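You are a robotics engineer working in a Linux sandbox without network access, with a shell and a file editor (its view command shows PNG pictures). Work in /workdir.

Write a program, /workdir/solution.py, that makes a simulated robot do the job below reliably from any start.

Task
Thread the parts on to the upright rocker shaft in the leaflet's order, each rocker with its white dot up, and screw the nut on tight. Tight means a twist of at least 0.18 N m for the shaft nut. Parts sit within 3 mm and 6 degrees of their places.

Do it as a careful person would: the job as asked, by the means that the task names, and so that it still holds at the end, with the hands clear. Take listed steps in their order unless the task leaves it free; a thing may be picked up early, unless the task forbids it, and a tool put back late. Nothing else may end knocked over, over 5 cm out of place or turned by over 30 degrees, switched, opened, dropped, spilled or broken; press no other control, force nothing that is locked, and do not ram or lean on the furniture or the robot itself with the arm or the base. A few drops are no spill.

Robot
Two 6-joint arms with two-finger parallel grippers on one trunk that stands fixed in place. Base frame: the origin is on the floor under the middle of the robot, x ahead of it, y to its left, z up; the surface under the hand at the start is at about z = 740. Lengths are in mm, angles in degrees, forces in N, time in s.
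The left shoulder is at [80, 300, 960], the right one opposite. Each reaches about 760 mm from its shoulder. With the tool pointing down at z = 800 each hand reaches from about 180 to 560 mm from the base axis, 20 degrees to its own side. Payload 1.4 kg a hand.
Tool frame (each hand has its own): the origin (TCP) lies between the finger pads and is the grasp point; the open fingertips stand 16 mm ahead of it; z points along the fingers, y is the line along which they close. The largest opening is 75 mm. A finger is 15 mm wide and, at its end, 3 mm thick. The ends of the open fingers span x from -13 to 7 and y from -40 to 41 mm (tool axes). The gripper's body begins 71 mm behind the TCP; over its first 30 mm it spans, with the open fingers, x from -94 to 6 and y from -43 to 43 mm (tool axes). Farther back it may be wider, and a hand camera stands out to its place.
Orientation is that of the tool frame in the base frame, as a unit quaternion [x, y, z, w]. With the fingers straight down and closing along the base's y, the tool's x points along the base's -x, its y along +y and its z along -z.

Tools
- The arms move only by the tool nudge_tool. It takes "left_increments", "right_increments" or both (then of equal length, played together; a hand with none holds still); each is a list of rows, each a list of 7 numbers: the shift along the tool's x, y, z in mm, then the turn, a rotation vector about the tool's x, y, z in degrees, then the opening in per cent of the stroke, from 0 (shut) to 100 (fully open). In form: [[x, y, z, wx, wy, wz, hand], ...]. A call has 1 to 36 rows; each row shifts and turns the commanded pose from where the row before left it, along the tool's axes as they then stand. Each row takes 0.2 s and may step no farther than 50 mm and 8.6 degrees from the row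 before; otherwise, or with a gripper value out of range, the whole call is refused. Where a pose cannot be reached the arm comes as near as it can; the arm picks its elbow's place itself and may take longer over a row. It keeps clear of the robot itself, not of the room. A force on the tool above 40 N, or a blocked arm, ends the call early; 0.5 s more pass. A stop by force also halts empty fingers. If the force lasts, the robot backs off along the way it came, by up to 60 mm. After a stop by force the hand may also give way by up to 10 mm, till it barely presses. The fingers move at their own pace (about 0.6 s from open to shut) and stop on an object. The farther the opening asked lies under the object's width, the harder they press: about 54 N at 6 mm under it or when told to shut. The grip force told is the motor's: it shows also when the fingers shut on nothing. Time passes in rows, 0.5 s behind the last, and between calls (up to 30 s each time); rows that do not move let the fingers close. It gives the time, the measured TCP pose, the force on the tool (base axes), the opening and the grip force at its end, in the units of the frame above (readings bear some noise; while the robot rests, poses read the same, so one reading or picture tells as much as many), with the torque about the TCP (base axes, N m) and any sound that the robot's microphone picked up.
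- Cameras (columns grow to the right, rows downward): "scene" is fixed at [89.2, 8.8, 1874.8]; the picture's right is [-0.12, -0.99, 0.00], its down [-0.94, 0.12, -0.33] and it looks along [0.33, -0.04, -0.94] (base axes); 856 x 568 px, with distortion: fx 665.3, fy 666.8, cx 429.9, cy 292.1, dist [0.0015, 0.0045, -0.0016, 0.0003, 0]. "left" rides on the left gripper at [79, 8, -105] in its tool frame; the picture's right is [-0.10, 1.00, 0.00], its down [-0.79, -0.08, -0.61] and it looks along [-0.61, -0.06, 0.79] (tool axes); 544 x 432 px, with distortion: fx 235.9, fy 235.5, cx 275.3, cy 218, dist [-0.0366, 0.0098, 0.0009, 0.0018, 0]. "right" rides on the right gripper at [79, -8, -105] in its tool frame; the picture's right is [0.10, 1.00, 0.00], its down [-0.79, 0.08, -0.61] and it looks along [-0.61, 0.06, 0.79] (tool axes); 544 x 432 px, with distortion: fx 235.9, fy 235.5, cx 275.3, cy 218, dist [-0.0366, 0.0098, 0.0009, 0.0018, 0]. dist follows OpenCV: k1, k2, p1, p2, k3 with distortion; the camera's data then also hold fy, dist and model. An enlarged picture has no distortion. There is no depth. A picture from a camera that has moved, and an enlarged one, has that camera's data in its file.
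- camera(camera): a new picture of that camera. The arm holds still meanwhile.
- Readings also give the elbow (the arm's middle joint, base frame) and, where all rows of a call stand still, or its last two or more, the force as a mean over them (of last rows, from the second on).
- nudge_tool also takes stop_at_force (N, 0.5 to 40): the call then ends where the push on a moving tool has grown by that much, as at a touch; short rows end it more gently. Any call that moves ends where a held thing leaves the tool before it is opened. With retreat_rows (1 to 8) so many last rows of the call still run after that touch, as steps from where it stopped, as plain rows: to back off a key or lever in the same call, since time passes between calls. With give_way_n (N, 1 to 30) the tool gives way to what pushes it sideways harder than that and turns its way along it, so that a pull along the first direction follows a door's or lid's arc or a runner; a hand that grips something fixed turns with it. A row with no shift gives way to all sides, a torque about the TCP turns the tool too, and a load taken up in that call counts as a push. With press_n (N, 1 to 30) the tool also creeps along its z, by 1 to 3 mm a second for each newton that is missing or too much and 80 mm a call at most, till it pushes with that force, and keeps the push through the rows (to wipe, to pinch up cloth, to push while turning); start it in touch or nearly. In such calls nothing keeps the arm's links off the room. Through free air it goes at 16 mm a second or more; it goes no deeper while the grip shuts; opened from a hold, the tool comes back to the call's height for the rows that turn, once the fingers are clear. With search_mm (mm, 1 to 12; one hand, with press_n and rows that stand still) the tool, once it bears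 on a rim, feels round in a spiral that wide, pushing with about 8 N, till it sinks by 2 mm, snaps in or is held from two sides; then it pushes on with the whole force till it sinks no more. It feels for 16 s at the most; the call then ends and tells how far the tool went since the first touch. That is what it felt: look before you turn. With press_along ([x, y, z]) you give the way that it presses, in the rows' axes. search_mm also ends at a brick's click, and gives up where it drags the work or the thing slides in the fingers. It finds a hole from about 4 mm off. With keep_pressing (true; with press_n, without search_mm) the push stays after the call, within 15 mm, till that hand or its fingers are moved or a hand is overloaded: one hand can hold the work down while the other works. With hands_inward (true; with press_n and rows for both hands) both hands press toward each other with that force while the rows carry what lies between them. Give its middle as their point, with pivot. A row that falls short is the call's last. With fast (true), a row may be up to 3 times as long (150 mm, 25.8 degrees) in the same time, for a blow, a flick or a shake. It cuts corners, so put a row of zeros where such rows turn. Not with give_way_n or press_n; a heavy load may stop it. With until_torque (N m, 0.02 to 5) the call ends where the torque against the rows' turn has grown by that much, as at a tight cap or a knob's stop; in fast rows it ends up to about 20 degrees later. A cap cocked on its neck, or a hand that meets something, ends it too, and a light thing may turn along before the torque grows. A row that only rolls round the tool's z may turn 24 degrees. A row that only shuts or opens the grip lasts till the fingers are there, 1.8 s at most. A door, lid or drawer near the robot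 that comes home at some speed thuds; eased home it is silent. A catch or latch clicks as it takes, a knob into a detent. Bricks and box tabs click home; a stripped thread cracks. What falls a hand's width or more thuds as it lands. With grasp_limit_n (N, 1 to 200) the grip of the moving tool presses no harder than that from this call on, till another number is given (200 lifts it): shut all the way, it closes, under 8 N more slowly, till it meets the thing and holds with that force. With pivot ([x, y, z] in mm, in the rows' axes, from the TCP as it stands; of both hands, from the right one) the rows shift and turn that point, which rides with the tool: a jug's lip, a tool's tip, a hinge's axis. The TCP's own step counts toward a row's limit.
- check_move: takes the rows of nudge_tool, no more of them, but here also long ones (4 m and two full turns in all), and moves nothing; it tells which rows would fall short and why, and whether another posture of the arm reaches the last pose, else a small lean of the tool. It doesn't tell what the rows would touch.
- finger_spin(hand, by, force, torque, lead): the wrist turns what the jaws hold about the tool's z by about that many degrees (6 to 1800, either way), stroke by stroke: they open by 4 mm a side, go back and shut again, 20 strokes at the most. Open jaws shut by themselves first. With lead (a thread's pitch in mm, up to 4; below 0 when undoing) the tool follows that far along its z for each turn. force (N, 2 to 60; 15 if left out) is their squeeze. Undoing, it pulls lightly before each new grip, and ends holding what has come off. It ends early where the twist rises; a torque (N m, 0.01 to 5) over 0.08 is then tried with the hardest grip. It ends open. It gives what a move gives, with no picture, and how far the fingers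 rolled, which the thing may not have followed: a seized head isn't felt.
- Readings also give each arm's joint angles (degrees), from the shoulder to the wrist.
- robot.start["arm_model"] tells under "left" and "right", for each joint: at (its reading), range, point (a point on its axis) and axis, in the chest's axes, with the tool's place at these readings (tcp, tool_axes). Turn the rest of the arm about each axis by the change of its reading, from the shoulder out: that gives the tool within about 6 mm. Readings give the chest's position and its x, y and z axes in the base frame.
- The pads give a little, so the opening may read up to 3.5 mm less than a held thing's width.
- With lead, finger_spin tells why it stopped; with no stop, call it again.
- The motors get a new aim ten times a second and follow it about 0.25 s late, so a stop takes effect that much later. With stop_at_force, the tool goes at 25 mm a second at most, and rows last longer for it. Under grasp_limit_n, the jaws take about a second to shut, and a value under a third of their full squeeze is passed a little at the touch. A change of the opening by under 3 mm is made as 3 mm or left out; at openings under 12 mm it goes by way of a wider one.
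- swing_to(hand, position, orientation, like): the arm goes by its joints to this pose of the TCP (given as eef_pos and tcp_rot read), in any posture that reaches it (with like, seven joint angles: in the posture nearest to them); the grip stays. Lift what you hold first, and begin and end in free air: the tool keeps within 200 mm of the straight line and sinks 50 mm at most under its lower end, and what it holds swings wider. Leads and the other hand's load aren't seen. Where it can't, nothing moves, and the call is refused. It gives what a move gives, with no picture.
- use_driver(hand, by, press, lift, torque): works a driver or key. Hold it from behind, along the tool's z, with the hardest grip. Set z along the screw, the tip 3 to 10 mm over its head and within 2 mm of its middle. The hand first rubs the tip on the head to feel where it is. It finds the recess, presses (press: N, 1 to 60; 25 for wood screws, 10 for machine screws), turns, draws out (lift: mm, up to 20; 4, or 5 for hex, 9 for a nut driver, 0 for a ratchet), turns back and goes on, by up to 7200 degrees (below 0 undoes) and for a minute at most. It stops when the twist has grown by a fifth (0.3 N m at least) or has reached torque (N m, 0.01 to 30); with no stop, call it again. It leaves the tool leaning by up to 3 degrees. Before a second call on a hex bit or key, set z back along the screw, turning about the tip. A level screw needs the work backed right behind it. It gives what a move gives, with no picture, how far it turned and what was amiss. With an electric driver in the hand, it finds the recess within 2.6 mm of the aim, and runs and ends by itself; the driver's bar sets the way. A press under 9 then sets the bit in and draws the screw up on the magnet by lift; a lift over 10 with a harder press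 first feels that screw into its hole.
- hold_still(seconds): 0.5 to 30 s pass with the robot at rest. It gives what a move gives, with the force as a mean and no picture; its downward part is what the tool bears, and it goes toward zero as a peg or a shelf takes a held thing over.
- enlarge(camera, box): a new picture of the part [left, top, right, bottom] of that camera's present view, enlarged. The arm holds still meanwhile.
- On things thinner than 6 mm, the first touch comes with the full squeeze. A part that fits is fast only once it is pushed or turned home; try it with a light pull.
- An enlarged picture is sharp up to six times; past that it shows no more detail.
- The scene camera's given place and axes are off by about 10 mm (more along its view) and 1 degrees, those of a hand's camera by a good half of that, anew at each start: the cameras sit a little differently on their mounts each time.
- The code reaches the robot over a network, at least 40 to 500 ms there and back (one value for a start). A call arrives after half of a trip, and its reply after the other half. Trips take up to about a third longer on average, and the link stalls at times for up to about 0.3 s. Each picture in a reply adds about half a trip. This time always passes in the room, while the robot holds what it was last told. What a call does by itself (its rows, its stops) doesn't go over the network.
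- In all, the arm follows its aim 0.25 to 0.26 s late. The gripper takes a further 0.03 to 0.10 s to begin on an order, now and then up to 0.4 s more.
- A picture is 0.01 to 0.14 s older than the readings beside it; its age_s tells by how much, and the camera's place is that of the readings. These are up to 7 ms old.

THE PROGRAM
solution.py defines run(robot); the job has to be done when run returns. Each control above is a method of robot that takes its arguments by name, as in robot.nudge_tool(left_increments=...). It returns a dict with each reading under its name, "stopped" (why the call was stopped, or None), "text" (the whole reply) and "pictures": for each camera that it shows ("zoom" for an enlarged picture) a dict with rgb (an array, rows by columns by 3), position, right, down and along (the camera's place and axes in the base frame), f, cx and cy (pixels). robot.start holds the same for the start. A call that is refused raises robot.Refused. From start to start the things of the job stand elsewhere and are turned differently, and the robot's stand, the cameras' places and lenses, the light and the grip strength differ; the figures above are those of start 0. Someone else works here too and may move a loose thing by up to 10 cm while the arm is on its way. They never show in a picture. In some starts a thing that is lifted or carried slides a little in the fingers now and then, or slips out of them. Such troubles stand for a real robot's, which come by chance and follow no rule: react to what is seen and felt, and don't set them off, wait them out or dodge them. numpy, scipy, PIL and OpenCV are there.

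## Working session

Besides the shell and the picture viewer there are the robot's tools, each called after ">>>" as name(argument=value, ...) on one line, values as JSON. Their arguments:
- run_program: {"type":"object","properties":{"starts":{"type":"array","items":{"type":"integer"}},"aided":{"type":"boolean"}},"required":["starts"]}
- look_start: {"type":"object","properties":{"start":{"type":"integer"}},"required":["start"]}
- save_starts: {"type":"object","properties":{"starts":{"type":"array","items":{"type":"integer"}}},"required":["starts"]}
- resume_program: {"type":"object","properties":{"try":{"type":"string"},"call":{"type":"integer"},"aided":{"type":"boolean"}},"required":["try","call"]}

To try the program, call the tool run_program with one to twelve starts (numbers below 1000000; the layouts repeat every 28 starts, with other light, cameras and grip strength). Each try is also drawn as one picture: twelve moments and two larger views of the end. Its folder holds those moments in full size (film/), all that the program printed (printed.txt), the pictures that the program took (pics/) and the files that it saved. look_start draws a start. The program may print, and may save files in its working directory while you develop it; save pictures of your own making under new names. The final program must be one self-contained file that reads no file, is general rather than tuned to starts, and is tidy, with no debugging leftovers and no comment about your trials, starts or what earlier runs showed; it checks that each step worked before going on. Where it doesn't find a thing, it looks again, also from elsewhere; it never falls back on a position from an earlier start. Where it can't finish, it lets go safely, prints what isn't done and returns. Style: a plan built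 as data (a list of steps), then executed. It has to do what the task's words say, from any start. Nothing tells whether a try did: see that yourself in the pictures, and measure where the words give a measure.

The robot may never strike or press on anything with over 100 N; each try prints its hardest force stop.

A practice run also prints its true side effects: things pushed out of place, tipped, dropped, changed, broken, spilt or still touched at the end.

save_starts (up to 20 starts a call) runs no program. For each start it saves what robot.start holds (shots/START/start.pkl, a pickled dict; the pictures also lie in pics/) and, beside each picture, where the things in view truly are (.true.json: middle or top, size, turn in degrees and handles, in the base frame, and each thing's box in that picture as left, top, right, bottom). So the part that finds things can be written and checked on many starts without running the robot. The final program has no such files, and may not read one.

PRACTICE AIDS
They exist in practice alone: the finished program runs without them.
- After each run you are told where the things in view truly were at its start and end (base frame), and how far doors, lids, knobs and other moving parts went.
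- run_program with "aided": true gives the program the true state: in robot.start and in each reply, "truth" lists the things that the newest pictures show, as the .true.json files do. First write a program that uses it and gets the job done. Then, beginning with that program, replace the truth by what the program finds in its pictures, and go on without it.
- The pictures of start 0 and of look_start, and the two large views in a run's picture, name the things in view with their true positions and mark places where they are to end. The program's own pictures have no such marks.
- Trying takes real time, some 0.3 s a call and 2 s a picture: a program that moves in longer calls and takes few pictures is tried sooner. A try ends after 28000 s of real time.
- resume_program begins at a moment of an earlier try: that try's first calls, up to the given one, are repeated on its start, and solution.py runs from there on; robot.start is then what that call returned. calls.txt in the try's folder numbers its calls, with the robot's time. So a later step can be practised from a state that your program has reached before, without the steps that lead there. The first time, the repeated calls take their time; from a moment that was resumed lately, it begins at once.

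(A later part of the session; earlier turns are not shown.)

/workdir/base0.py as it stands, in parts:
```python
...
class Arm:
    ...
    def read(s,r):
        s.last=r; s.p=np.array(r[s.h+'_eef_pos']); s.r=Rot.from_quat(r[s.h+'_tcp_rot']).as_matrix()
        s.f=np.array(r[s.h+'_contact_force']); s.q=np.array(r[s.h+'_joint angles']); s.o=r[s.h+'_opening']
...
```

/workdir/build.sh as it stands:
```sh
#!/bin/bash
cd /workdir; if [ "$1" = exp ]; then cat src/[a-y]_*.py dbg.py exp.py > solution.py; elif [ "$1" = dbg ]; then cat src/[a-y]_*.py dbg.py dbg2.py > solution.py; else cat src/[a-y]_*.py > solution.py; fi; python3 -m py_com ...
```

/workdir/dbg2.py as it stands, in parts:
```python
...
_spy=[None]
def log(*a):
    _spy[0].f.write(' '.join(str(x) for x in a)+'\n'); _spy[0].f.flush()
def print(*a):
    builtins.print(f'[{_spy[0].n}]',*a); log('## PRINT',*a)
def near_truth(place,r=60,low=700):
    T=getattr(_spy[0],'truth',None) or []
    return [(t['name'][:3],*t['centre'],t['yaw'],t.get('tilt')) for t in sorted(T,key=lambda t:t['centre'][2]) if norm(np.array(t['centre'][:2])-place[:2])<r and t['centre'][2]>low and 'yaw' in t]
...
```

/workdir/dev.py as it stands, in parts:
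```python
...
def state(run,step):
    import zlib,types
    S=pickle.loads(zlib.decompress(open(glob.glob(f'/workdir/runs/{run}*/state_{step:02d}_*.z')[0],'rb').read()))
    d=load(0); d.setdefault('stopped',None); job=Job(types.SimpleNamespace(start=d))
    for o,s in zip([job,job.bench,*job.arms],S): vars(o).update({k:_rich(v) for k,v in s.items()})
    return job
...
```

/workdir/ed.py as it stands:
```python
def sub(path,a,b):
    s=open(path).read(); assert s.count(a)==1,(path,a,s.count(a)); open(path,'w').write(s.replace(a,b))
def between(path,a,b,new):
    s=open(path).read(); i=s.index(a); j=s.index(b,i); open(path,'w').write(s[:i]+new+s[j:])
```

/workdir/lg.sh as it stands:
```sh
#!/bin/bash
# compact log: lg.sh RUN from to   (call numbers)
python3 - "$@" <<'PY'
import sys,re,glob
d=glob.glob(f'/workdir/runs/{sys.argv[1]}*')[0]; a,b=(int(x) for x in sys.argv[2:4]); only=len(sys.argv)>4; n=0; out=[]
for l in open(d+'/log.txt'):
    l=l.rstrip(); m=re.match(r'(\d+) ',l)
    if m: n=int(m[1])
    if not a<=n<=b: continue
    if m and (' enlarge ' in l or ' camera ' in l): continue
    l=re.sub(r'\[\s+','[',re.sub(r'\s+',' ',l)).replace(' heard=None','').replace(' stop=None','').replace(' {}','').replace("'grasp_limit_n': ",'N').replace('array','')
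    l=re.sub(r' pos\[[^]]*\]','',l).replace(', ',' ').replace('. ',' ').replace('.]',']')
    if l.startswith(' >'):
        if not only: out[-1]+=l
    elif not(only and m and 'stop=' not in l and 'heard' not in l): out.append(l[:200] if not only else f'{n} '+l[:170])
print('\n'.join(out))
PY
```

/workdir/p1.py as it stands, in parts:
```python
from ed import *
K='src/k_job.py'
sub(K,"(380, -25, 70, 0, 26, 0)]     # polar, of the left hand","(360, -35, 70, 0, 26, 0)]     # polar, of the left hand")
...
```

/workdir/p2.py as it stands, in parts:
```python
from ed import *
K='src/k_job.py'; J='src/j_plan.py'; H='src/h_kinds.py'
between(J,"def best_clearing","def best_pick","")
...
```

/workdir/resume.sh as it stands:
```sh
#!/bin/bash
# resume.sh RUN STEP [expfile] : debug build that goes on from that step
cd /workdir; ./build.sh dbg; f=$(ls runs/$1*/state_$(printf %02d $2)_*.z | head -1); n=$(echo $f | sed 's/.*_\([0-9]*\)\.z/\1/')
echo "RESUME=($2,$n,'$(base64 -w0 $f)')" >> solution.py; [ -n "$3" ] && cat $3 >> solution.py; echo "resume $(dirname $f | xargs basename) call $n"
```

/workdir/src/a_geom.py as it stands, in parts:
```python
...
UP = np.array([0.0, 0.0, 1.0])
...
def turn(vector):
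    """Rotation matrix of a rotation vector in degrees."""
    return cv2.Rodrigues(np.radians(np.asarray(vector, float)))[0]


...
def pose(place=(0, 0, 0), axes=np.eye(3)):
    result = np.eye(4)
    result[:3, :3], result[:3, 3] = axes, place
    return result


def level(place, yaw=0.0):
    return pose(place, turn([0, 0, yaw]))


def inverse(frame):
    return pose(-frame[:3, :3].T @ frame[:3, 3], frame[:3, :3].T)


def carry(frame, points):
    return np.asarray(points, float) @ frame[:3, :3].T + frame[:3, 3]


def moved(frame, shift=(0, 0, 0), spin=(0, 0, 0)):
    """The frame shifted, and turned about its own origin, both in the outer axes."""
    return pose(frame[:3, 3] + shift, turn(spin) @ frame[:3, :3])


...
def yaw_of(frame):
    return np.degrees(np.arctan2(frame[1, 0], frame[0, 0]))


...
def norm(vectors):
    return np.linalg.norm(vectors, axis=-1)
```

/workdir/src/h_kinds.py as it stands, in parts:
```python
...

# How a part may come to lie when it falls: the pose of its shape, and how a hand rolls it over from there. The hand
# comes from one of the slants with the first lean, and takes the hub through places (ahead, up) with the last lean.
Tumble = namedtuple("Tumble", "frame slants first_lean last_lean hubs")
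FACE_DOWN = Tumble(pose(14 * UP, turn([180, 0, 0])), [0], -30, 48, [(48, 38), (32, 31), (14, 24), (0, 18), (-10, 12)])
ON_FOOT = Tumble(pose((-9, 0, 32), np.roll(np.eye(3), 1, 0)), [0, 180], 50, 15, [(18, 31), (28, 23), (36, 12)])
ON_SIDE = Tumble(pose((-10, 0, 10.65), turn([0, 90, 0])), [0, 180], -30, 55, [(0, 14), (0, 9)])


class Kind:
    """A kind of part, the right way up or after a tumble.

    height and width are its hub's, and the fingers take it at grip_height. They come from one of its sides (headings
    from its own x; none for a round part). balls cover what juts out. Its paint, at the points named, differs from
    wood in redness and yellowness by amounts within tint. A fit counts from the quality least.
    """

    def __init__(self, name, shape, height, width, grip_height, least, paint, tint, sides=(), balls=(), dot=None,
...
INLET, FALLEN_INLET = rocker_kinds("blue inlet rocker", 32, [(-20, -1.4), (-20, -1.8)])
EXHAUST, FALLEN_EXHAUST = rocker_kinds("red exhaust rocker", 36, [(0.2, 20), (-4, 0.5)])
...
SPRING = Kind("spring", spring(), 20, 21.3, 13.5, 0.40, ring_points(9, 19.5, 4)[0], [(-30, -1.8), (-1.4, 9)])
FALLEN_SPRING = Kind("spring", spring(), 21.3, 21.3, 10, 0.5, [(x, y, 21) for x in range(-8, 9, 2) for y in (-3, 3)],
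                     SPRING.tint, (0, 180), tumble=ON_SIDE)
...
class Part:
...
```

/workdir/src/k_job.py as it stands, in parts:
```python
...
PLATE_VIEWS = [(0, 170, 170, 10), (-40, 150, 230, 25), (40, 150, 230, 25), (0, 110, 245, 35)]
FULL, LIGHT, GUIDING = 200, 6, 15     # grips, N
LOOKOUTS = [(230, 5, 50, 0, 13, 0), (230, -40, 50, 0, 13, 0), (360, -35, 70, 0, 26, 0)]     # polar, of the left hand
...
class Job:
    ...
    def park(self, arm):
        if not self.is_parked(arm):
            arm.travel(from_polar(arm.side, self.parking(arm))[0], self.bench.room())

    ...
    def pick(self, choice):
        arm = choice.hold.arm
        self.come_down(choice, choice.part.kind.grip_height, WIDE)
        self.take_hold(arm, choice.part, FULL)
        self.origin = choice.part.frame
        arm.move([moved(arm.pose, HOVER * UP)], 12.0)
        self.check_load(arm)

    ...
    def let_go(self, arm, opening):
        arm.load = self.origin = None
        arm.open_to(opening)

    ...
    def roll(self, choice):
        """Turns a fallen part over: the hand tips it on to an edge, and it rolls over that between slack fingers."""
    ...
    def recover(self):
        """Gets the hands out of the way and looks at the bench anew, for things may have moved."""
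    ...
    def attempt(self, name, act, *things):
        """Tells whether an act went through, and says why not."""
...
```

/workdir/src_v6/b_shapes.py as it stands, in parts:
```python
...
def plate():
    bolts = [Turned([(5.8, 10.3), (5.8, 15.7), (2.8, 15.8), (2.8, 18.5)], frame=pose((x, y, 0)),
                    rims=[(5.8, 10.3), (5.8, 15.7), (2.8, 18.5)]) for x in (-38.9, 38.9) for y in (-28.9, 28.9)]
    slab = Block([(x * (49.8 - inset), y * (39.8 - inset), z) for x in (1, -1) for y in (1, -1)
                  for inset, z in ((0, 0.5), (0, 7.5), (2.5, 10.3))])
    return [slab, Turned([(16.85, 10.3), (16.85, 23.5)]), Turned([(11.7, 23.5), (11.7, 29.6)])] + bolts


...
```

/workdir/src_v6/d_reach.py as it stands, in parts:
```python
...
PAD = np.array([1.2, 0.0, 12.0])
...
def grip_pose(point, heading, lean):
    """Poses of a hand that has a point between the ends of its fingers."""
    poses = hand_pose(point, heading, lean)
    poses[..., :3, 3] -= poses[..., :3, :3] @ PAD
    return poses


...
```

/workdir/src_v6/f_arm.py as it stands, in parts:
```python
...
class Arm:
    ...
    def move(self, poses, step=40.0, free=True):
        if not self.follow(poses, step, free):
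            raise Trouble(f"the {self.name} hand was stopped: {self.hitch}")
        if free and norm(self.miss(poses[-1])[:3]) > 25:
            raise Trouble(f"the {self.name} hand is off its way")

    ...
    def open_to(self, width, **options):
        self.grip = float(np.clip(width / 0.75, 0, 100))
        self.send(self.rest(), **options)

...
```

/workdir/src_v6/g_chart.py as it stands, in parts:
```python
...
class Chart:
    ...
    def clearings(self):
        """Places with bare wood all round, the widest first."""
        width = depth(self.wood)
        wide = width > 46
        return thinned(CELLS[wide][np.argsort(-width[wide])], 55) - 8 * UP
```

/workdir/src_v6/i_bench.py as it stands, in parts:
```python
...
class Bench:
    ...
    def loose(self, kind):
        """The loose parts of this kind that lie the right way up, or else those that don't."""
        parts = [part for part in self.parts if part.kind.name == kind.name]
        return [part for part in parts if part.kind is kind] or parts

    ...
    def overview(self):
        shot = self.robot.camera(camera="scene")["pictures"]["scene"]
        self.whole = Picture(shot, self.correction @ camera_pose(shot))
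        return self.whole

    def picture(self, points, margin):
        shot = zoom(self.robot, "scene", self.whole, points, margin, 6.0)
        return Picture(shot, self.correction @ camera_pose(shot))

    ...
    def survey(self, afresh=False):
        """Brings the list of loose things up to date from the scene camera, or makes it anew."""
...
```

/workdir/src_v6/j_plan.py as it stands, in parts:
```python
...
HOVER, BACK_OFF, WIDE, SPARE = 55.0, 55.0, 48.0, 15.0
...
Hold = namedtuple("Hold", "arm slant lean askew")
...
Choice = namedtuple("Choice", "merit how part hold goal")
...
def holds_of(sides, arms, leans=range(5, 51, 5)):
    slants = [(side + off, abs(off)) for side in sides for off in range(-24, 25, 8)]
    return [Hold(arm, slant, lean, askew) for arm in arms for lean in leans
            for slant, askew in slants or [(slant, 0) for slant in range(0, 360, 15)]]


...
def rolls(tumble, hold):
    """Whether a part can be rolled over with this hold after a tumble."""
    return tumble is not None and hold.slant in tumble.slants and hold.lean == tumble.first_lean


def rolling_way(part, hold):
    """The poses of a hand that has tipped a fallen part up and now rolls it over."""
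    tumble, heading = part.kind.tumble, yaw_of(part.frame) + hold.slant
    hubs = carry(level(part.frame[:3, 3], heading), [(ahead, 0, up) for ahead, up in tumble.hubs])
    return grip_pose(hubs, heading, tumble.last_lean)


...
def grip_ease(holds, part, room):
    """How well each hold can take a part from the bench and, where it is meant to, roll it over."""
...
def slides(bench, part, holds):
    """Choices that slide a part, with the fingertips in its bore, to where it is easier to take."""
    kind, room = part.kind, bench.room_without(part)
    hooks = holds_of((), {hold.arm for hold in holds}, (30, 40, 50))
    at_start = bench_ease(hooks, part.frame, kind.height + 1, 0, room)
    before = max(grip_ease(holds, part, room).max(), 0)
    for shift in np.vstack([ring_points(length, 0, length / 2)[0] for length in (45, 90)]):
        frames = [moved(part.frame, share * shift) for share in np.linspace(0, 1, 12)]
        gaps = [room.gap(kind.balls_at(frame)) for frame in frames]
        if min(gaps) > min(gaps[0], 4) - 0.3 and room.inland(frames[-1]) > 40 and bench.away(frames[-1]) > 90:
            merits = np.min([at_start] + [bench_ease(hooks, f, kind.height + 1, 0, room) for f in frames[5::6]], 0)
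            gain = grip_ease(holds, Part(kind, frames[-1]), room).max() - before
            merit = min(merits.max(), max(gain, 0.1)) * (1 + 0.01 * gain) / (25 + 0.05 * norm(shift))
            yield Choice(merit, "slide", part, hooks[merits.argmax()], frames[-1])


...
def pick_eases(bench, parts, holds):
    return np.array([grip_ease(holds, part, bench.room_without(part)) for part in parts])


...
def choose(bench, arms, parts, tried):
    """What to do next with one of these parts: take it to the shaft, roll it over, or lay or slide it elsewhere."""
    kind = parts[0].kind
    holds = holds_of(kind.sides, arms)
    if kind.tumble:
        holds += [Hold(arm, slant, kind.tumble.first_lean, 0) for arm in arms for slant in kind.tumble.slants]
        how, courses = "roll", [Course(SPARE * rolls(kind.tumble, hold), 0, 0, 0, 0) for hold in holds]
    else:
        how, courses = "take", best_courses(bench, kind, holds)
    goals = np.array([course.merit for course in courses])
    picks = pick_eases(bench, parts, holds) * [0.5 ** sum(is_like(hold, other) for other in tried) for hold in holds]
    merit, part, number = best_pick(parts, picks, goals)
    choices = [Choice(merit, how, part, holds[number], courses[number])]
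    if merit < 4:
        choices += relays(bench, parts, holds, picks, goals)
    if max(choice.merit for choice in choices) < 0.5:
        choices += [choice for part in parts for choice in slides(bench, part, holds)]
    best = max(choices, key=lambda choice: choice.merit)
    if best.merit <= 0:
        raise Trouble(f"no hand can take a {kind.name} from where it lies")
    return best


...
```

>>> resume_program(try="037_start199", call=43, aided=true)

```text
start 199: the program ran to its end; ended at 1003 s after 336 calls; force stops 0; side effects: none; picture: runs/052_start199/film.png
truly, at the start (base frame, mm): inlet rocker middle [277.0, 207.0, 747.0], turned -75.0 degrees; shaft pedestal middle [655.0, 350.0, 749.0], turned 11.0 degrees; exhaust rocker middle [296.0, -23.0, 747.0], turned -17.0 degrees; spacer spring middle [561.0, 93.0, 750.0], turned 175.0 degrees; inlet rocker middle [338.0, 370.0, 747.0], turned 25.0 degrees; shaft pedestal middle [409.0, -103.0, 749.0], turned 55.0 degrees; exhaust rocker middle [265.0, -105.0, 747.0], turned -51.0 degrees; spacer spring middle [507.0, 22.0, 750.0], turned 141.0 degrees; inlet rocker middle [573.0, 285.0, 747.0], turned 93.0 degrees; shaft pedestal middle [389.0, 284.0, 749.0], turned 100.0 degrees; exhaust rocker middle [337.0, 47.0, 747.0], turned 157.0 degrees; end collar middle [589.0, 381.0, 744.0], turned 14.0 degrees; shaft nut middle [488.0, -212.0, 747.0], turned -112.0 degrees; new nozzle middle [435.0, -230.0, 767.0], turned 90.0 degrees; new spacer middle [345.0, -230.0, 746.0], turned 90.0 degrees; sooty nozzle middle [545.0, -310.0, 767.0], turned 90.0 degrees
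truly, at the end (base frame, mm): inlet rocker middle [277.0, 207.0, 747.0], turned -75.0 degrees; shaft pedestal middle [655.0, 350.0, 749.0], turned 11.0 degrees; exhaust rocker middle [296.0, -23.0, 747.0], turned -17.0 degrees; spacer spring middle [581.0, 69.0, 750.0], turned -174.0 degrees; inlet rocker middle [338.0, 370.0, 747.0], turned 25.0 degrees; shaft pedestal middle [409.0, -103.0, 749.0], turned 55.0 degrees; exhaust rocker middle [265.0, -105.0, 747.0], turned -51.0 degrees; spacer spring middle [507.0, 22.0, 750.0], turned 141.0 degrees; inlet rocker middle [573.0, 285.0, 747.0], turned 93.0 degrees; shaft pedestal middle [389.0, 284.0, 749.0], turned 100.0 degrees; exhaust rocker middle [337.0, 47.0, 747.0], turned 157.0 degrees; end collar middle [589.0, 381.0, 744.0], turned 14.0 degrees; shaft nut middle [488.0, -212.0, 747.0], turned -112.0 degrees; scrap tray middle [405.0, -650.0, 755.0], turned -90.0 degrees
truly, parts that move: right spares cupboard door turns from 0 (shut) to 105 (open) degrees: 0 at the start, 0 to 0 on the way, 0 at the end
[379] cpu 418
```

```bash
cd /workdir && grep -E "choice|PRINT|TOPPLE|NOW" runs/052*/log.txt | sed "s/('spa', 507.0, 22.0, 750.0, 141.0, 0),\? \?//" | cut -c1-130; grep "lump.*spring" runs/052*/log.txt | grep -c FALLEN;  grep "lump.*spring" runs/052*/log.txt | grep "\[5[01][0-9]\.  2" | grep -c FALLEN
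```

```text
## TOPPLE
## NOW [('spa', 564.0, 72.0, 750.0, -175.0, 90), ]
## choice slide spring [560.  72.] 96 left (270, 30, 0) m0.0 (array([515.,  72.]), 96) cpu5.5
## NOW [('spa', 573.0, 73.0, 751.0, -175.0, 90)]
## choice slide spring [570.  73.] -84 left (75, 30, 0) m0.0 (array([525.,  73.]), -84) cpu5.8
## NOW [('spa', 583.0, 73.0, 751.0, 5.0, 90)]
## choice slide spring [579.  73.] -85 left (90, 30, 0) m0.0 (array([534.,  73.]), -85) cpu5.4
## NOW [('spa', 587.0, 73.0, 750.0, 6.0, 90), ]
## choice slide spring [584.  73.] -84 left (30, 30, 0) m0.0 (array([539.,  73.]), -84) cpu5.0
## NOW [('spa', 581.0, 72.0, 751.0, 5.0, 90)]
## choice slide spring [577.  73.] 96 left (255, 30, 0) m0.0 (array([532.,  73.]), 96) cpu5.5
## NOW [('spa', 583.0, 72.0, 750.0, 5.0, 90), ]
## choice slide spring [579.  72.] 96 left (255, 30, 0) m0.0 (array([534.,  72.]), 96) cpu5.2
## NOW [('spa', 585.0, 71.0, 751.0, 6.0, 90)]
## choice slide spring [582.  71.] 95 left (270, 30, 0) m0.0 (array([537.,  71.]), 95) cpu5.9
## NOW [('spa', 585.0, 71.0, 750.0, 6.0, 90), ]
## choice slide spring [581.  70.] -84 left (75, 30, 0) m0.0 (array([536.,  70.]), -84) cpu5.3
## NOW [('spa', 586.0, 70.0, 750.0, 6.0, 90), ]
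## choice slide spring [583.  70.] -84 left (75, 30, 0) m0.0 (array([538.,  70.]), -84) cpu5.3
## NOW [('spa', 581.0, 69.0, 750.0, -174.0, 90), ]
## PRINT cpu 418
9
0
```

```bash
cd /workdir && cat > t79.py <<'E'
from dev import *
for run in('037_start199','037_start205','037_start200'):
    j=state(run,4); b=j.bench; k=FALLEN_SPRING
    p=Part(k,level([560,72,740],96)); b.parts=[q for q in b.parts if norm(q.frame[:2,3]-[557,92])>10]+[p]
    holds=holds_of(k.sides,j.arms); print(run,'pick',pick_eases(b,[p],holds).max())
    room=b.room(b.parts+b.finished)
    for fl,ll in((-30,55),(-30,48),(-20,55),(-15,60),(-10,60),(-5,60),(0,65)):
        k.tumble=k.tumble._replace(first_lean=fl,last_lean=ll)
        H=[Hold(a,s,fl,0) for a in j.arms for s in(0,180)]
        e=np.array([grip_ease(H,Part(k,level(c,y)),room).max() for c in b.clearings[:14] for y in range(0,180,30)]); print(' ',fl,ll,e.max().round(1),(e>2).sum())
E
python3 t79.py
```

```text
037_start199 pick 13.989349546229272
  -30 55 -0.3 0
  -30 48 0.3 0
  -20 55 -0.3 0
  -15 60 -3.6 0
  -10 60 -3.6 0
  -5 60 -3.6 0
  0 65 -1.6 0
037_start205 pick -0.9035200924488365
  -30 55 -1.4 0
  -30 48 0.7 0
  -20 55 -1.4 0
  -15 60 -0.6 0
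  -10 60 -0.6 0
  -5 60 -0.6 0
  0 65 -0.1 0
037_start200 pick 4.624274603545639
  -30 55 -3.6 0
  -30 48 4.6 2
  -20 55 -0.4 0
  -15 60 -2.0 0
  -10 60 -2.0 0
  -5 60 -2.0 0
  0 65 -1.6 0
```

```bash
cd /workdir && cat > t79.py <<'E'
from dev import *
runs=[d[5:] for d in sorted(glob.glob('runs/03[67]*'))]
opts=[(FALLEN_SPRING,-25,40,[(0,16),(0,13)]),(FALLEN_SPRING,-15,45,[(0,16),(0,14)]),(FALLEN_SPRING,-20,42,[(0,16),(0,14)]),
      (FALLEN_INLET,-30,48,FACE_DOWN.hubs),(FALLEN_INLET,-30,42,FACE_DOWN.hubs),(FALLEN_INLET,-36,42,FACE_DOWN.hubs),(FALLEN_INLET,-30,48,FACE_DOWN.hubs[:-1]),(FALLEN_INLET,-24,48,FACE_DOWN.hubs[:-1])]
J=[state(r,s) for r in runs for s in(4,)]
for k,fl,ll,hubs in opts:
    k.tumble=k.tumble._replace(first_lean=fl,last_lean=ll,hubs=hubs); o=[]
    for j in J:
        b=j.bench; room=b.room(b.parts+b.finished)
        H=[Hold(a,0,fl,0) for a in j.arms]
        o.append(max(grip_ease(H,Part(k,level(c,y)),room).max() for c in b.clearings[:14] for y in range(0,360,30)))
    print(k.name[:6],fl,ll,len(hubs),np.round(o).astype(int))
print([len(j.bench.clearings) for j in J])
E
python3 t79.py
```

```text
spring -25 40 2 [5 5 5 5 5 5 5 5 5 5 5 5 5 5 5 5]
spring -15 45 2 [7 7 6 7 7 7 6 7 7 7 7 7 7 7 7 7]
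spring -20 42 2 [6 6 6 6 6 6 6 6 6 6 6 6 6 6 6 6]
blue i -30 48 5 [0 1 4 4 5 2 4 0 5 5 4 2 1 2 4 3]
blue i -30 42 5 [1 1 4 5 5 2 4 1 5 5 4 2 4 4 4 3]
blue i -36 42 5 [-3  0  2  2  3  1  4  1  4  3  1  0  3  4  2  0]
blue i -30 48 4 [1 1 4 5 5 2 4 0 5 5 4 2 1 4 4 3]
blue i -24 48 4 [4 4 5 5 5 5 5 5 5 5 5 5 4 5 5 5]
[13, 16, 20, 20, 14, 16, 15, 17, 15, 19, 14, 19, 13, 16, 15, 18]
```

```bash
cd /workdir && python3 - <<'E'
from ed import sub
p='src/h_kinds.py'
sub(p,"[0, 180], -30, 55, [(0, 14), (0, 9)])","[0, 180], -18, 45, [(0, 16), (0, 13)])")
sub(p,"[0], -30, 48, [(48, 38), (32, 31), (14, 24), (0, 18), (-10, 12)])","[0], -24, 48, [(48, 37), (32, 31), (14, 24), (0, 18), (-8, 14)])")
E
cat > exp_spr.py <<'E'

def experiment(job):
    b=job.bench
    for n in range(14):
        b.survey(); P=[p for p in b.parts if p.kind.tumble]
        def act():
            if P: c=choose(b,job.arms,P[:1],[])
            elif n<5:
                S=b.loose(SPRING); log('## TOPPLE'); c=max(slides(b,S[0],holds_of((),job.arms)),key=lambda c:c.merit)
            else:
                p=b.loose((INLET,EXHAUST)[n%3==0])[-1]; p.kind=(FALLEN_INLET,FALLEN_EXHAUST)[n%3==0]; log('## TOPPLE'); c=choose(b,job.arms,[p],[])
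            getattr(job,c.how)(c)
        if not job.attempt('x',act): job.recover()
        b.overview(); log('## NOW',[t for t in near_truth(b.plate[:3,3],700,0) if t[5]])
E
./resume.sh 037_start199 4 exp_spr.py
```

```text
resume 037_start199 call 43
```

>>> resume_program(try="037_start199", call=43, aided=true)

```text
start 199: the program ran to its end; ended at 774 s after 262 calls; force stops 1, the hardest at 40 N; side effects: none; picture: runs/053_start199/film.png
truly, at the start (base frame, mm): inlet rocker middle [277.0, 207.0, 747.0], turned -75.0 degrees; shaft pedestal middle [655.0, 350.0, 749.0], turned 11.0 degrees; exhaust rocker middle [296.0, -23.0, 747.0], turned -17.0 degrees; spacer spring middle [561.0, 93.0, 750.0], turned 175.0 degrees; inlet rocker middle [338.0, 370.0, 747.0], turned 25.0 degrees; shaft pedestal middle [409.0, -103.0, 749.0], turned 55.0 degrees; exhaust rocker middle [265.0, -105.0, 747.0], turned -51.0 degrees; spacer spring middle [507.0, 22.0, 750.0], turned 141.0 degrees; inlet rocker middle [573.0, 285.0, 747.0], turned 93.0 degrees; shaft pedestal middle [389.0, 284.0, 749.0], turned 100.0 degrees; exhaust rocker middle [337.0, 47.0, 747.0], turned 157.0 degrees; end collar middle [589.0, 381.0, 744.0], turned 14.0 degrees; shaft nut middle [488.0, -212.0, 747.0], turned -112.0 degrees; new nozzle middle [435.0, -230.0, 767.0], turned 90.0 degrees; new spacer middle [345.0, -230.0, 746.0], turned 90.0 degrees; sooty nozzle middle [545.0, -310.0, 767.0], turned 90.0 degrees
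truly, at the end (base frame, mm): 
truly, parts that move: right spares cupboard door turns from 0 (shut) to 105 (open) degrees: 0 at the start, 0 to 0 on the way, 0 at the end
[105] x: the right hand was stopped: stopped in row 4 (right hand): the force on the tool passed its limit at 40 N (the readings are from after the stop); the commanded pose is now the measured one
[305] cpu 111
```

```bash
cd /workdir && grep -E "choice|PRINT|TOPPLE|NOW" runs/053*/log.txt | cut -c1-130
```

```text
## TOPPLE
## NOW [('spa', 564.0, 71.0, 750.0, -175.0, 90)]
## choice lay spring [560.  71.] 96 left (188, 30, 8) m2.0 (array([266., 112.]), 90) cpu4.4
## NOW [('spa', 270.0, 112.0, 751.0, -179.0, 90)]
## choice roll spring [271. 112.] -88 left (0, -18, 0) m7.3 (15.0, 0.0, 0.0, 0.0, 0.0) cpu0.0
## NOW []
## TOPPLE
## PRINT x: the right hand was stopped: stopped in row 4 (right hand): the force on the tool passed its limit at 40 N (the reading
## NOW []
## TOPPLE
## NOW [('spa', 262.0, 138.0, 750.0, -151.0, 90)]
## choice lay spring [263. 138.] 119 left (172, 25, 8) m2.0 (array([434., 358.]), 120) cpu4.2
## NOW [('spa', 435.0, 356.0, 751.0, -150.0, 90)]
## choice roll spring [432. 353.] 120 left (180, -18, 0) m7.2 (15.0, 0.0, 0.0, 0.0, 0.0) cpu0.0
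## NOW [('spa', 434.0, 357.0, 754.0, -102.0, 153)]
## TOPPLE
## choice roll blue inlet rocker [276. 208.] -75 left (0, -24, 0) m6.3 (15.0, 0.0, 0.0, 0.0, 0.0) cpu0.0
## NOW [('spa', 434.0, 357.0, 754.0, -102.0, 153)]
## TOPPLE
## choice roll blue inlet rocker [291. 159.] -74 left (0, -24, 0) m5.1 (15.0, 0.0, 0.0, 0.0, 0.0) cpu0.0
## NOW [('spa', 434.0, 357.0, 754.0, -102.0, 153)]
## choice lay blue inlet rocker [290. 190.] 97 left (-24, 10, 24) m1.0 (array([262., 104.]), -90) cpu3.9
## NOW [('spa', 434.0, 357.0, 754.0, -102.0, 153)]
## choice roll blue inlet rocker [265. 103.] -91 left (0, -24, 0) m2.6 (15.0, 0.0, 0.0, 0.0, 0.0) cpu3.5
## NOW [('spa', 434.0, 357.0, 754.0, -102.0, 153)]
## TOPPLE
## choice lay blue inlet rocker [276. 128.] 81 right (0, 35, 0) m1.4 (array([288., 252.]), 60) cpu3.7
## NOW [('spa', 434.0, 357.0, 754.0, -102.0, 153)]
## TOPPLE
## choice lay red exhaust rocker [293. -21.] -18 left (0, 5, 0) m0.4 (array([486., 310.]), 90) cpu5.0
## NOW [('spa', 434.0, 357.0, 754.0, -102.0, 153)]
## TOPPLE
## choice roll blue inlet rocker [289. 247.] 60 left (0, -24, 0) m4.0 (15.0, 0.0, 0.0, 0.0, 0.0) cpu4.2
## NOW [('spa', 434.0, 357.0, 754.0, -102.0, 153)]
## PRINT cpu 111
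```

View /workdir/runs/053_start199/film.png

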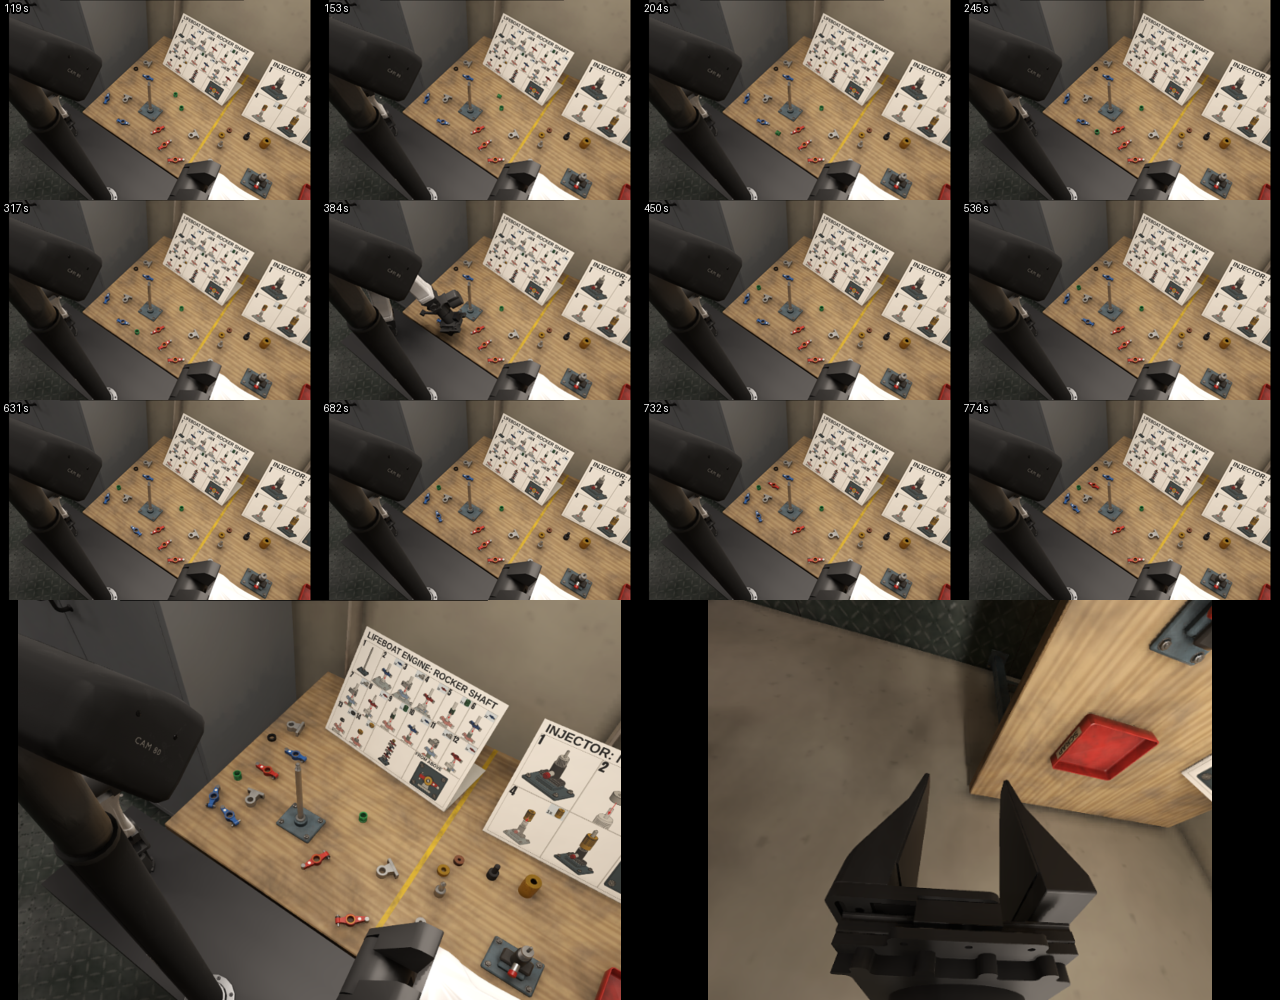

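```bash
cd /workdir && ./lg.sh 053 96 107 | cut -c1-190; grep -E "choice|lump.*(blue|spring)" runs/053*/log.txt | cut -c1-100 | tail -20
```

```text
## lump [276 122] ('spring' ([273 119]) -5 0)
## TOPPLE
97 t251.1 right rows1 g64 {N200} o48.1 gf0.1 F[0.5 -1.8 2.0] T[-0.01 0.01 -0.01]
98 t259.3 right rows36 g64 o48.1 gf0.0 F[-2.5 -1.8 -0.7] T[0.02 0.01 0.1]
99 t261.6 right rows7 g64 o48.1 gf0.0 F[-5.7 -2.6 0.2] T[-0.02 -0.04 0.02] > come_down miss [1.6 -1 1 0.2 -0.3 -0.5] free 15
# fit d008 come_down q0.90 d [2.9 2.6 -1.8 -0 -0 0 ]
101 t263.6 right rows1 g0 o0.0 gf39.9 F[-4.5 -3.0 0.9] T[0.02 -0.04 -0.01]
102 t265.7 right rows6 g0 o0.0 gf39.6 F[-0.7 -0.4 1.8] T[-0.06 0.07 0.03] > come_down miss [1.2 1.1 -0.2 0.5 -0.1 -0 ] free 37
# fit d009 come_down q0.84 d [0.5 0.1 -0.2 0.1 -0.1 0 ]
104 t267.8 right rows3 g0 o0.0 gf39.9 F[-0.5 -0.2 1.0] T[-0.05 0.01 0.0] > come_down miss [-0.4 0.5 -0.9 0 -0 0.1] free 37
105 t269.5 right rows9 g0 o0.0 gf0.0 F[1.9 0.1 0.4] T[0.01 0.03 0.01] stop=stopped in row 4 (right hand): the force on the tool passed its limit at 40 N (the readings are from after the stop
## PRINT x: the right hand was stopped: stopped in row 4 (right hand): the force on the tool passed its limit at 40 N (the readings are from after the stop); the commanded pose is now the me
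106 t270.6 right rows1 g0 o0.0 gf0.1 F[1.3 0.9 0.2] T[0.03 -0.04 0.01]
107 t273.1 right rows8 g0 o0.0 gf0.1 F[-0.7 -0.3 -2.1] T[0.01 -0.02 0.03] > withdraw miss [2.5 1.5 3.6 0.4 -0.5 -0 ] free 35
## lump [276. 208.] ('blue inlet rocker', array([276., 208.]), -75, 0)
## lump [276. 124.] ('spring', array([273., 119.]), 12, 0)
## lump [508.  24.] ('spring', array([503.,  21.]), -4, 0)
## lump [264. 140.] ('spring FALLEN', array([263., 138.]), 119, 0)
## choice lay spring [263. 138.] 119 left (172, 25, 8) m2.0 (array([434., 358.]), 120) cpu4.2
## lump [434. 356.] ('spring FALLEN', array([432., 353.]), 120, 0)
## choice roll spring [432. 353.] 120 left (180, -18, 0) m7.2 (15.0, 0.0, 0.0, 0.0, 0.0) cpu0.0
## lump [426. 366.] ('spring', array([422., 361.]), -11, 0)
## choice roll blue inlet rocker [276. 208.] -75 left (0, -24, 0) m6.3 (15.0, 0.0, 0.0, 0.0, 0.0) cp
## lump [292. 160.] ('blue inlet rocker', array([291., 159.]), -74, 0)
## choice roll blue inlet rocker [291. 159.] -74 left (0, -24, 0) m5.1 (15.0, 0.0, 0.0, 0.0, 0.0) cp
## lump [292. 194.] ('blue inlet rocker FALLEN', array([290., 190.]), 97, 0)
## choice lay blue inlet rocker [290. 190.] 97 left (-24, 10, 24) m1.0 (array([262., 104.]), -90) cp
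## lump [266. 106.] ('blue inlet rocker FALLEN', array([265., 103.]), -91, 0)
## choice roll blue inlet rocker [265. 103.] -91 left (0, -24, 0) m2.6 (15.0, 0.0, 0.0, 0.0, 0.0) cp
## lump [278. 132.] ('blue inlet rocker', array([276., 128.]), 81, 0)
## choice lay blue inlet rocker [276. 128.] 81 right (0, 35, 0) m1.4 (array([288., 252.]), 60) cpu3.
## lump [290. 250.] ('blue inlet rocker', array([289., 247.]), 60, 0)
## choice lay red exhaust rocker [293. -21.] -18 left (0, 5, 0) m0.4 (array([486., 310.]), 90) cpu5.
## choice roll blue inlet rocker [289. 247.] 60 left (0, -24, 0) m4.0 (15.0, 0.0, 0.0, 0.0, 0.0) cpu
```

```bash
cd /workdir && python3 - <<'E'
from ed import sub
p='src/h_kinds.py'; s=open(p).read()
a=s.index('# How a part may come'); b=s.index('class Kind:')
s=s[:a]+'''# How a part may come to lie when it falls: the pose of its shape, the slants and the lean from which a hand takes it,
# and the way (ahead, up, lean) along which that hand rolls it over.
Tumble = namedtuple("Tumble", "frame slants lean way")
FACE_DOWN = Tumble(pose(14 * UP, turn([180, 0, 0])), [0], -24,
                   [(48, 38, 57), (32, 31, 57), (14, 24, 54), (0, 18, 49), (-8, 14, 45)])
ON_FOOT = Tumble(pose((-9, 0, 32), np.roll(np.eye(3), 1, 0)), [0, 180], 50, [(18, 31, 15), (28, 23, 15), (36, 12, 15)])
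ON_SIDE = Tumble(pose((-10, 0, 10.65), turn([0, 90, 0])), [0, 180], -18, [(0, 17, 48), (0, 13, 45)])


'''+s[b:]
open(p,'w').write(s)
p='src/j_plan.py'
sub(p,"hold.lean == tumble.first_lean","hold.lean == tumble.lean")
sub(p,"kind.tumble.first_lean","kind.tumble.lean")
sub(p,'''    tumble, heading = part.kind.tumble, yaw_of(part.frame) + hold.slant
    hubs = carry(level(part.frame[:3, 3], heading), [(ahead, 0, up) for ahead, up in tumble.hubs])
    return grip_pose(hubs, heading, tumble.last_lean)
''','''    (ahead, up, leans), heading = np.transpose(part.kind.tumble.way), yaw_of(part.frame) + hold.slant
    return grip_pose(carry(level(part.frame[:3, 3], heading), np.c_[ahead, 0 * up, up]), heading, leans)
''')
sub(p,'''            yield Choice(merit, "slide", part,''','''            yield Choice(merit * steadiness, "slide", part,''')
sub(p,'''    before = max(grip_ease(holds, part, room).max(), 0)
''','''    before = max(grip_ease(holds, part, room).max(), 0)
    steadiness = 1 if kind.height < 0.8 * kind.width else 0.05     # a tall part may topple
''')
E
cat > exp_spr.py <<'E'

def experiment(job):
    b=job.bench
    for n in range(12):
        b.survey(); P=[p for p in b.parts if p.kind.tumble]
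        def act():
            if P: c=choose(b,job.arms,P[:1],[])
            else:
                red=n>5; p=min(b.loose((INLET,EXHAUST)[red]),key=lambda p:norm(p.frame[:2,3]-[280,200])); p.kind=(FALLEN_INLET,FALLEN_EXHAUST)[red]; log('## TOPPLE'); c=choose(b,job.arms,[p],[])
            getattr(job,c.how)(c)
        if not job.attempt('x',act): job.recover()
        b.overview(); log('## NOW',[t for t in near_truth(b.plate[:3,3],700,0) if t[5]])
E
./resume.sh 037_start199 4 exp_spr.py
```

```text
resume 037_start199 call 43
```

>>> resume_program(try="037_start199", call=43, aided=true)

```text
start 199: the program ran to its end; ended at 707 s after 235 calls; force stops 0; side effects: none; picture: runs/054_start199/film.png
truly, at the start (base frame, mm): inlet rocker middle [277.0, 207.0, 747.0], turned -75.0 degrees; shaft pedestal middle [655.0, 350.0, 749.0], turned 11.0 degrees; exhaust rocker middle [296.0, -23.0, 747.0], turned -17.0 degrees; spacer spring middle [561.0, 93.0, 750.0], turned 175.0 degrees; inlet rocker middle [338.0, 370.0, 747.0], turned 25.0 degrees; shaft pedestal middle [409.0, -103.0, 749.0], turned 55.0 degrees; exhaust rocker middle [265.0, -105.0, 747.0], turned -51.0 degrees; spacer spring middle [507.0, 22.0, 750.0], turned 141.0 degrees; inlet rocker middle [573.0, 285.0, 747.0], turned 93.0 degrees; shaft pedestal middle [389.0, 284.0, 749.0], turned 100.0 degrees; exhaust rocker middle [337.0, 47.0, 747.0], turned 157.0 degrees; end collar middle [589.0, 381.0, 744.0], turned 14.0 degrees; shaft nut middle [488.0, -212.0, 747.0], turned -112.0 degrees; new nozzle middle [435.0, -230.0, 767.0], turned 90.0 degrees; new spacer middle [345.0, -230.0, 746.0], turned 90.0 degrees; sooty nozzle middle [545.0, -310.0,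 767.0], turned 90.0 degrees
truly, at the end (base frame, mm): inlet rocker middle [285.0, 176.0, 747.0], turned 88.0 degrees; shaft pedestal middle [655.0, 350.0, 749.0], turned 11.0 degrees; exhaust rocker middle [296.0, -23.0, 747.0], turned -17.0 degrees; spacer spring middle [561.0, 93.0, 750.0], turned 175.0 degrees; inlet rocker middle [338.0, 370.0, 747.0], turned 25.0 degrees; shaft pedestal middle [409.0, -103.0, 749.0], turned 55.0 degrees; exhaust rocker middle [265.0, -105.0, 747.0], turned -51.0 degrees; spacer spring middle [507.0, 22.0, 750.0], turned 141.0 degrees; inlet rocker middle [573.0, 285.0, 747.0], turned 93.0 degrees; shaft pedestal middle [389.0, 284.0, 749.0], turned 100.0 degrees; exhaust rocker middle [485.0, 339.0, 747.0], turned 91.0 degrees; end collar middle [589.0, 381.0, 744.0], turned 14.0 degrees; shaft nut middle [488.0, -212.0, 747.0], turned -112.0 degrees; scrap tray middle [405.0, -650.0, 755.0], turned -90.0 degrees
truly, parts that move: right spares cupboard door turns from 0 (shut) to 105 (open) degrees: 0 at the start, 0 to 0 on the way, 0 at the end
[164] x: the left hand was stopped: stopped in row 6 (left hand): the held thing left the tool; the commanded pose is now the measured one
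[278] cpu 102
```

```bash
cd /workdir && grep -E "choice|PRINT|TOPPLE|NOW" runs/054*/log.txt | cut -c1-90
```

```text
## TOPPLE
## choice roll blue inlet rocker [276. 208.] -75 left (0, -24, 0) m4.0 (15.0, 0.0, 0.0, 0.
## NOW []
## TOPPLE
## choice roll blue inlet rocker [300. 152.] -72 left (0, -24, 0) m4.6 (15.0, 0.0, 0.0, 0.
## NOW []
## TOPPLE
## choice lay blue inlet rocker [320. 110.] -70 left (8, 35, 8) m1.7 (array([256.,  88.]),
## NOW []
## TOPPLE
## choice roll blue inlet rocker [259.  90.] -90 left (0, -24, 0) m6.3 (15.0, 0.0, 0.0, 0.
## NOW [('inl', 260.0, 110.0, 747.0, 78.0, 180)]
## choice lay blue inlet rocker [260. 109.] 78 left (188, 30, 8) m1.7 (array([486., 334.])
## NOW [('inl', 485.0, 336.0, 747.0, 89.0, 180)]
## choice roll blue inlet rocker [482. 331.] 90 left (0, -24, 0) m6.1 (15.0, 0.0, 0.0, 0.0
## NOW [('inl', 489.0, 339.0, 774.0, 89.0, 107)]
## choice lay blue inlet rocker [489. 370.] 90 left (0, 35, 0) m1.7 (array([282., 164.]), 
## PRINT x: the left hand was stopped: stopped in row 6 (left hand): the held thing left t
## NOW [('inl', 287.0, 201.0, 747.0, 131.0, 180)]
## choice lay blue inlet rocker [288. 198.] 131 left (180, 15, 0) m1.6 (array([486., 334.]
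## NOW [('inl', 487.0, 337.0, 747.0, 90.0, 180)]
## choice roll blue inlet rocker [483. 331.] 90 left (0, -24, 0) m6.1 (15.0, 0.0, 0.0, 0.0
## NOW [('inl', 493.0, 378.0, 747.0, 85.0, 180)]
## choice lay blue inlet rocker [489. 372.] 86 left (0, 35, 0) m1.7 (array([282., 164.]), 
## NOW [('inl', 283.0, 162.0, 747.0, -90.0, 180)]
## choice roll blue inlet rocker [284. 164.] -90 left (0, -24, 0) m6.3 (15.0, 0.0, 0.0, 0.
## NOW []
## TOPPLE
## choice lay red exhaust rocker [341.  47.] 157 left (188, 30, 8) m1.7 (array([486., 334.
## NOW []
## PRINT cpu 102
```

```bash
cd /workdir && cat >> exp_spr.py <<'E'
def roll(self, choice):
    self.pick(choice)
    arm, way = choice.hold.arm, rolling_way(choice.part, choice.hold); back=inverse(choice.part.frame); o=[None]
    def tr(tag):
        arm.picture(arm.pose[None,:3,3],60); t=min((t for t in near_truth(arm.pose[:3,3],90) if t[0] in('inl','exh')),key=lambda t:norm(np.array(t[1:4])-arm.pose[:3,3]))
        pad=carry(back,carry(arm.pose,PAD)); c=carry(back,t[1:4])
        if o[0] is None: o[0]=(c-pad)*[1,1,0]
        r=_spy[0].rec[-1][3]
        log('## AT',tag,'pad',pad[[0,2]].round(),'part',(c-o[0]).round(),'tilt',t[5],'o',arm.opening,'gf',r[arm.name+'_gripper_force'],'Fz',r[arm.name+'_contact_force'][2])
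    tr('up'); arm.move([moved(way[0], 25 * UP), way[0]], 10.0); tr('w0')
    self.origin = None
    arm.open_to(0, grasp_limit_n=LIGHT); tr('light')
    for w in way[1:]: arm.move([w], 4.0, free=False); tr('w')
    self.let_go(arm, WIDE); tr('open')
    arm.move([moved(arm.pose, HOVER * UP)], 10.0)
    self.park(arm)
Job.roll=roll
E
sed -i 's/range(12)/range(3)/' exp_spr.py; ./resume.sh 037_start199 4 exp_spr.py
```

```text
resume 037_start199 call 43
```

>>> resume_program(try="037_start199", call=43, aided=true)

```text
start 199: the program ran to its end; ended at 310 s after 89 calls; force stops 0; side effects: none; picture: runs/055_start199/film.png
truly, at the start (base frame, mm): inlet rocker middle [277.0, 207.0, 747.0], turned -75.0 degrees; shaft pedestal middle [655.0, 350.0, 749.0], turned 11.0 degrees; exhaust rocker middle [296.0, -23.0, 747.0], turned -17.0 degrees; spacer spring middle [561.0, 93.0, 750.0], turned 175.0 degrees; inlet rocker middle [338.0, 370.0, 747.0], turned 25.0 degrees; shaft pedestal middle [409.0, -103.0, 749.0], turned 55.0 degrees; exhaust rocker middle [265.0, -105.0, 747.0], turned -51.0 degrees; spacer spring middle [507.0, 22.0, 750.0], turned 141.0 degrees; inlet rocker middle [573.0, 285.0, 747.0], turned 93.0 degrees; shaft pedestal middle [389.0, 284.0, 749.0], turned 100.0 degrees; exhaust rocker middle [337.0, 47.0, 747.0], turned 157.0 degrees; end collar middle [589.0, 381.0, 744.0], turned 14.0 degrees; shaft nut middle [488.0, -212.0, 747.0], turned -112.0 degrees; new nozzle middle [435.0, -230.0, 767.0], turned 90.0 degrees; new spacer middle [345.0, -230.0, 746.0], turned 90.0 degrees; sooty nozzle middle [545.0, -310.0, 767.0], turned 90.0 degrees
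truly, at the end (base frame, mm): inlet rocker middle [319.0, 114.0, 747.0], turned -86.0 degrees; shaft pedestal middle [655.0, 350.0, 749.0], turned 11.0 degrees; exhaust rocker middle [296.0, -23.0, 747.0], turned -17.0 degrees; spacer spring middle [561.0, 93.0, 750.0], turned 175.0 degrees; inlet rocker middle [338.0, 370.0, 747.0], turned 25.0 degrees; shaft pedestal middle [409.0, -103.0, 749.0], turned 55.0 degrees; exhaust rocker middle [265.0, -105.0, 747.0], turned -51.0 degrees; spacer spring middle [507.0, 22.0, 750.0], turned 141.0 degrees; inlet rocker middle [573.0, 285.0, 747.0], turned 93.0 degrees; shaft pedestal middle [389.0, 284.0, 749.0], turned 100.0 degrees; exhaust rocker middle [337.0, 47.0, 747.0], turned 157.0 degrees; end collar middle [589.0, 381.0, 744.0], turned 14.0 degrees; shaft nut middle [488.0, -212.0, 747.0], turned -112.0 degrees; scrap tray middle [405.0, -650.0, 755.0], turned -90.0 degrees
[83] x: the left hand was stopped: stopped in row 7 (left hand): the held thing left the tool; the commanded pose is now the measured one
[132] cpu 52
```

```bash
cd /workdir && grep -E "choice|PRINT|## AT|NOW" runs/055*/log.txt | cut -c1-100
```

```text
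## choice roll blue inlet rocker [276. 208.] -75 left (0, -24, 0) m4.0 (15.0, 0.0, 0.0, 0.0, 0.0) cp
## AT up pad [ 0. 63.] part [ 0.  1. 61.] tilt 0 o 24.1 gf 58.4 Fz -2.6
## AT w0 pad [46. 38.] part [43. -1. 42.] tilt 80 o 24.1 gf 58.2 Fz -0.1
## AT light pad [45. 36.] part [43. -3. 40.] tilt 80 o 24.4 gf 10.2 Fz 0.8
## AT w pad [31. 31.] part [29. -0. 35.] tilt 80 o 24.4 gf 10.3 Fz 1.6
## AT w pad [21. 30.] part [19.  2. 35.] tilt 80 o 24.4 gf 9.9 Fz 3.5
## AT w pad [13. 30.] part [13.  4. 35.] tilt 78 o 24.4 gf 9.9 Fz 2.1
## AT w pad [ 9. 29.] part [ 9.  5. 35.] tilt 79 o 24.4 gf 9.7 Fz 3.6
## AT open pad [-5. 18.] part [56. -4.  7.] tilt 0 o 47.7 gf 0.0 Fz 1.0
## NOW []
## choice roll blue inlet rocker [287. 153.] -84 left (0, -24, 0) m6.3 (15.0, 0.0, 0.0, 0.0, 0.0) cp
## PRINT x: the left hand was stopped: stopped in row 7 (left hand): the held thing left the tool; t
## NOW []
## choice roll blue inlet rocker [297. 160.] -70 left (0, -24, 0) m2.6 (15.0, 0.0, 0.0, 0.0, 0.0) cp
## AT up pad [ 4. 61.] part [ 4.  2. 59.] tilt 0 o 24.1 gf 58.5 Fz -3.0
## AT w0 pad [44. 36.] part [42. -4. 36.] tilt 80 o 24.1 gf 57.9 Fz 2.0
## AT light pad [44. 35.] part [42. -4. 36.] tilt 80 o 24.4 gf 9.4 Fz 0.3
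## AT w pad [34. 34.] part [34. -1. 35.] tilt 81 o 24.4 gf 10.0 Fz 2.2
## AT w pad [22. 34.] part [22.  3. 35.] tilt 81 o 24.4 gf 9.7 Fz 0.7
## AT w pad [16. 33.] part [17.  5. 35.] tilt 79 o 24.4 gf 9.5 Fz 2.8
## AT w pad [13. 32.] part [13.  7. 35.] tilt 77 o 24.4 gf 10.0 Fz 3.1
## AT open pad [-1. 22.] part [51.  5.  7.] tilt 0 o 47.7 gf 0.0 Fz 1.8
## NOW []
## PRINT cpu 52
```

```bash
cd /workdir && python3 - <<'E'
from ed import sub
p='src/k_job.py'
sub(p,"FULL, LIGHT, GUIDING = 200, 6, 15 ","FULL, GUIDING, LIGHT, SLACK = 200, 15, 6, 2 ")
sub(p,'''        arm.open_to(0, grasp_limit_n=LIGHT)
        arm.move(way[1:], 4.0, free=False)''','''        arm.open_to(0, grasp_limit_n=SLACK)
        arm.move(way[1:], 4.0, free=False)''')
sub('exp_spr.py','=LIGHT','=SLACK')
E
./resume.sh 037_start199 4 exp_spr.py
```

```text
resume 037_start199 call 43
```

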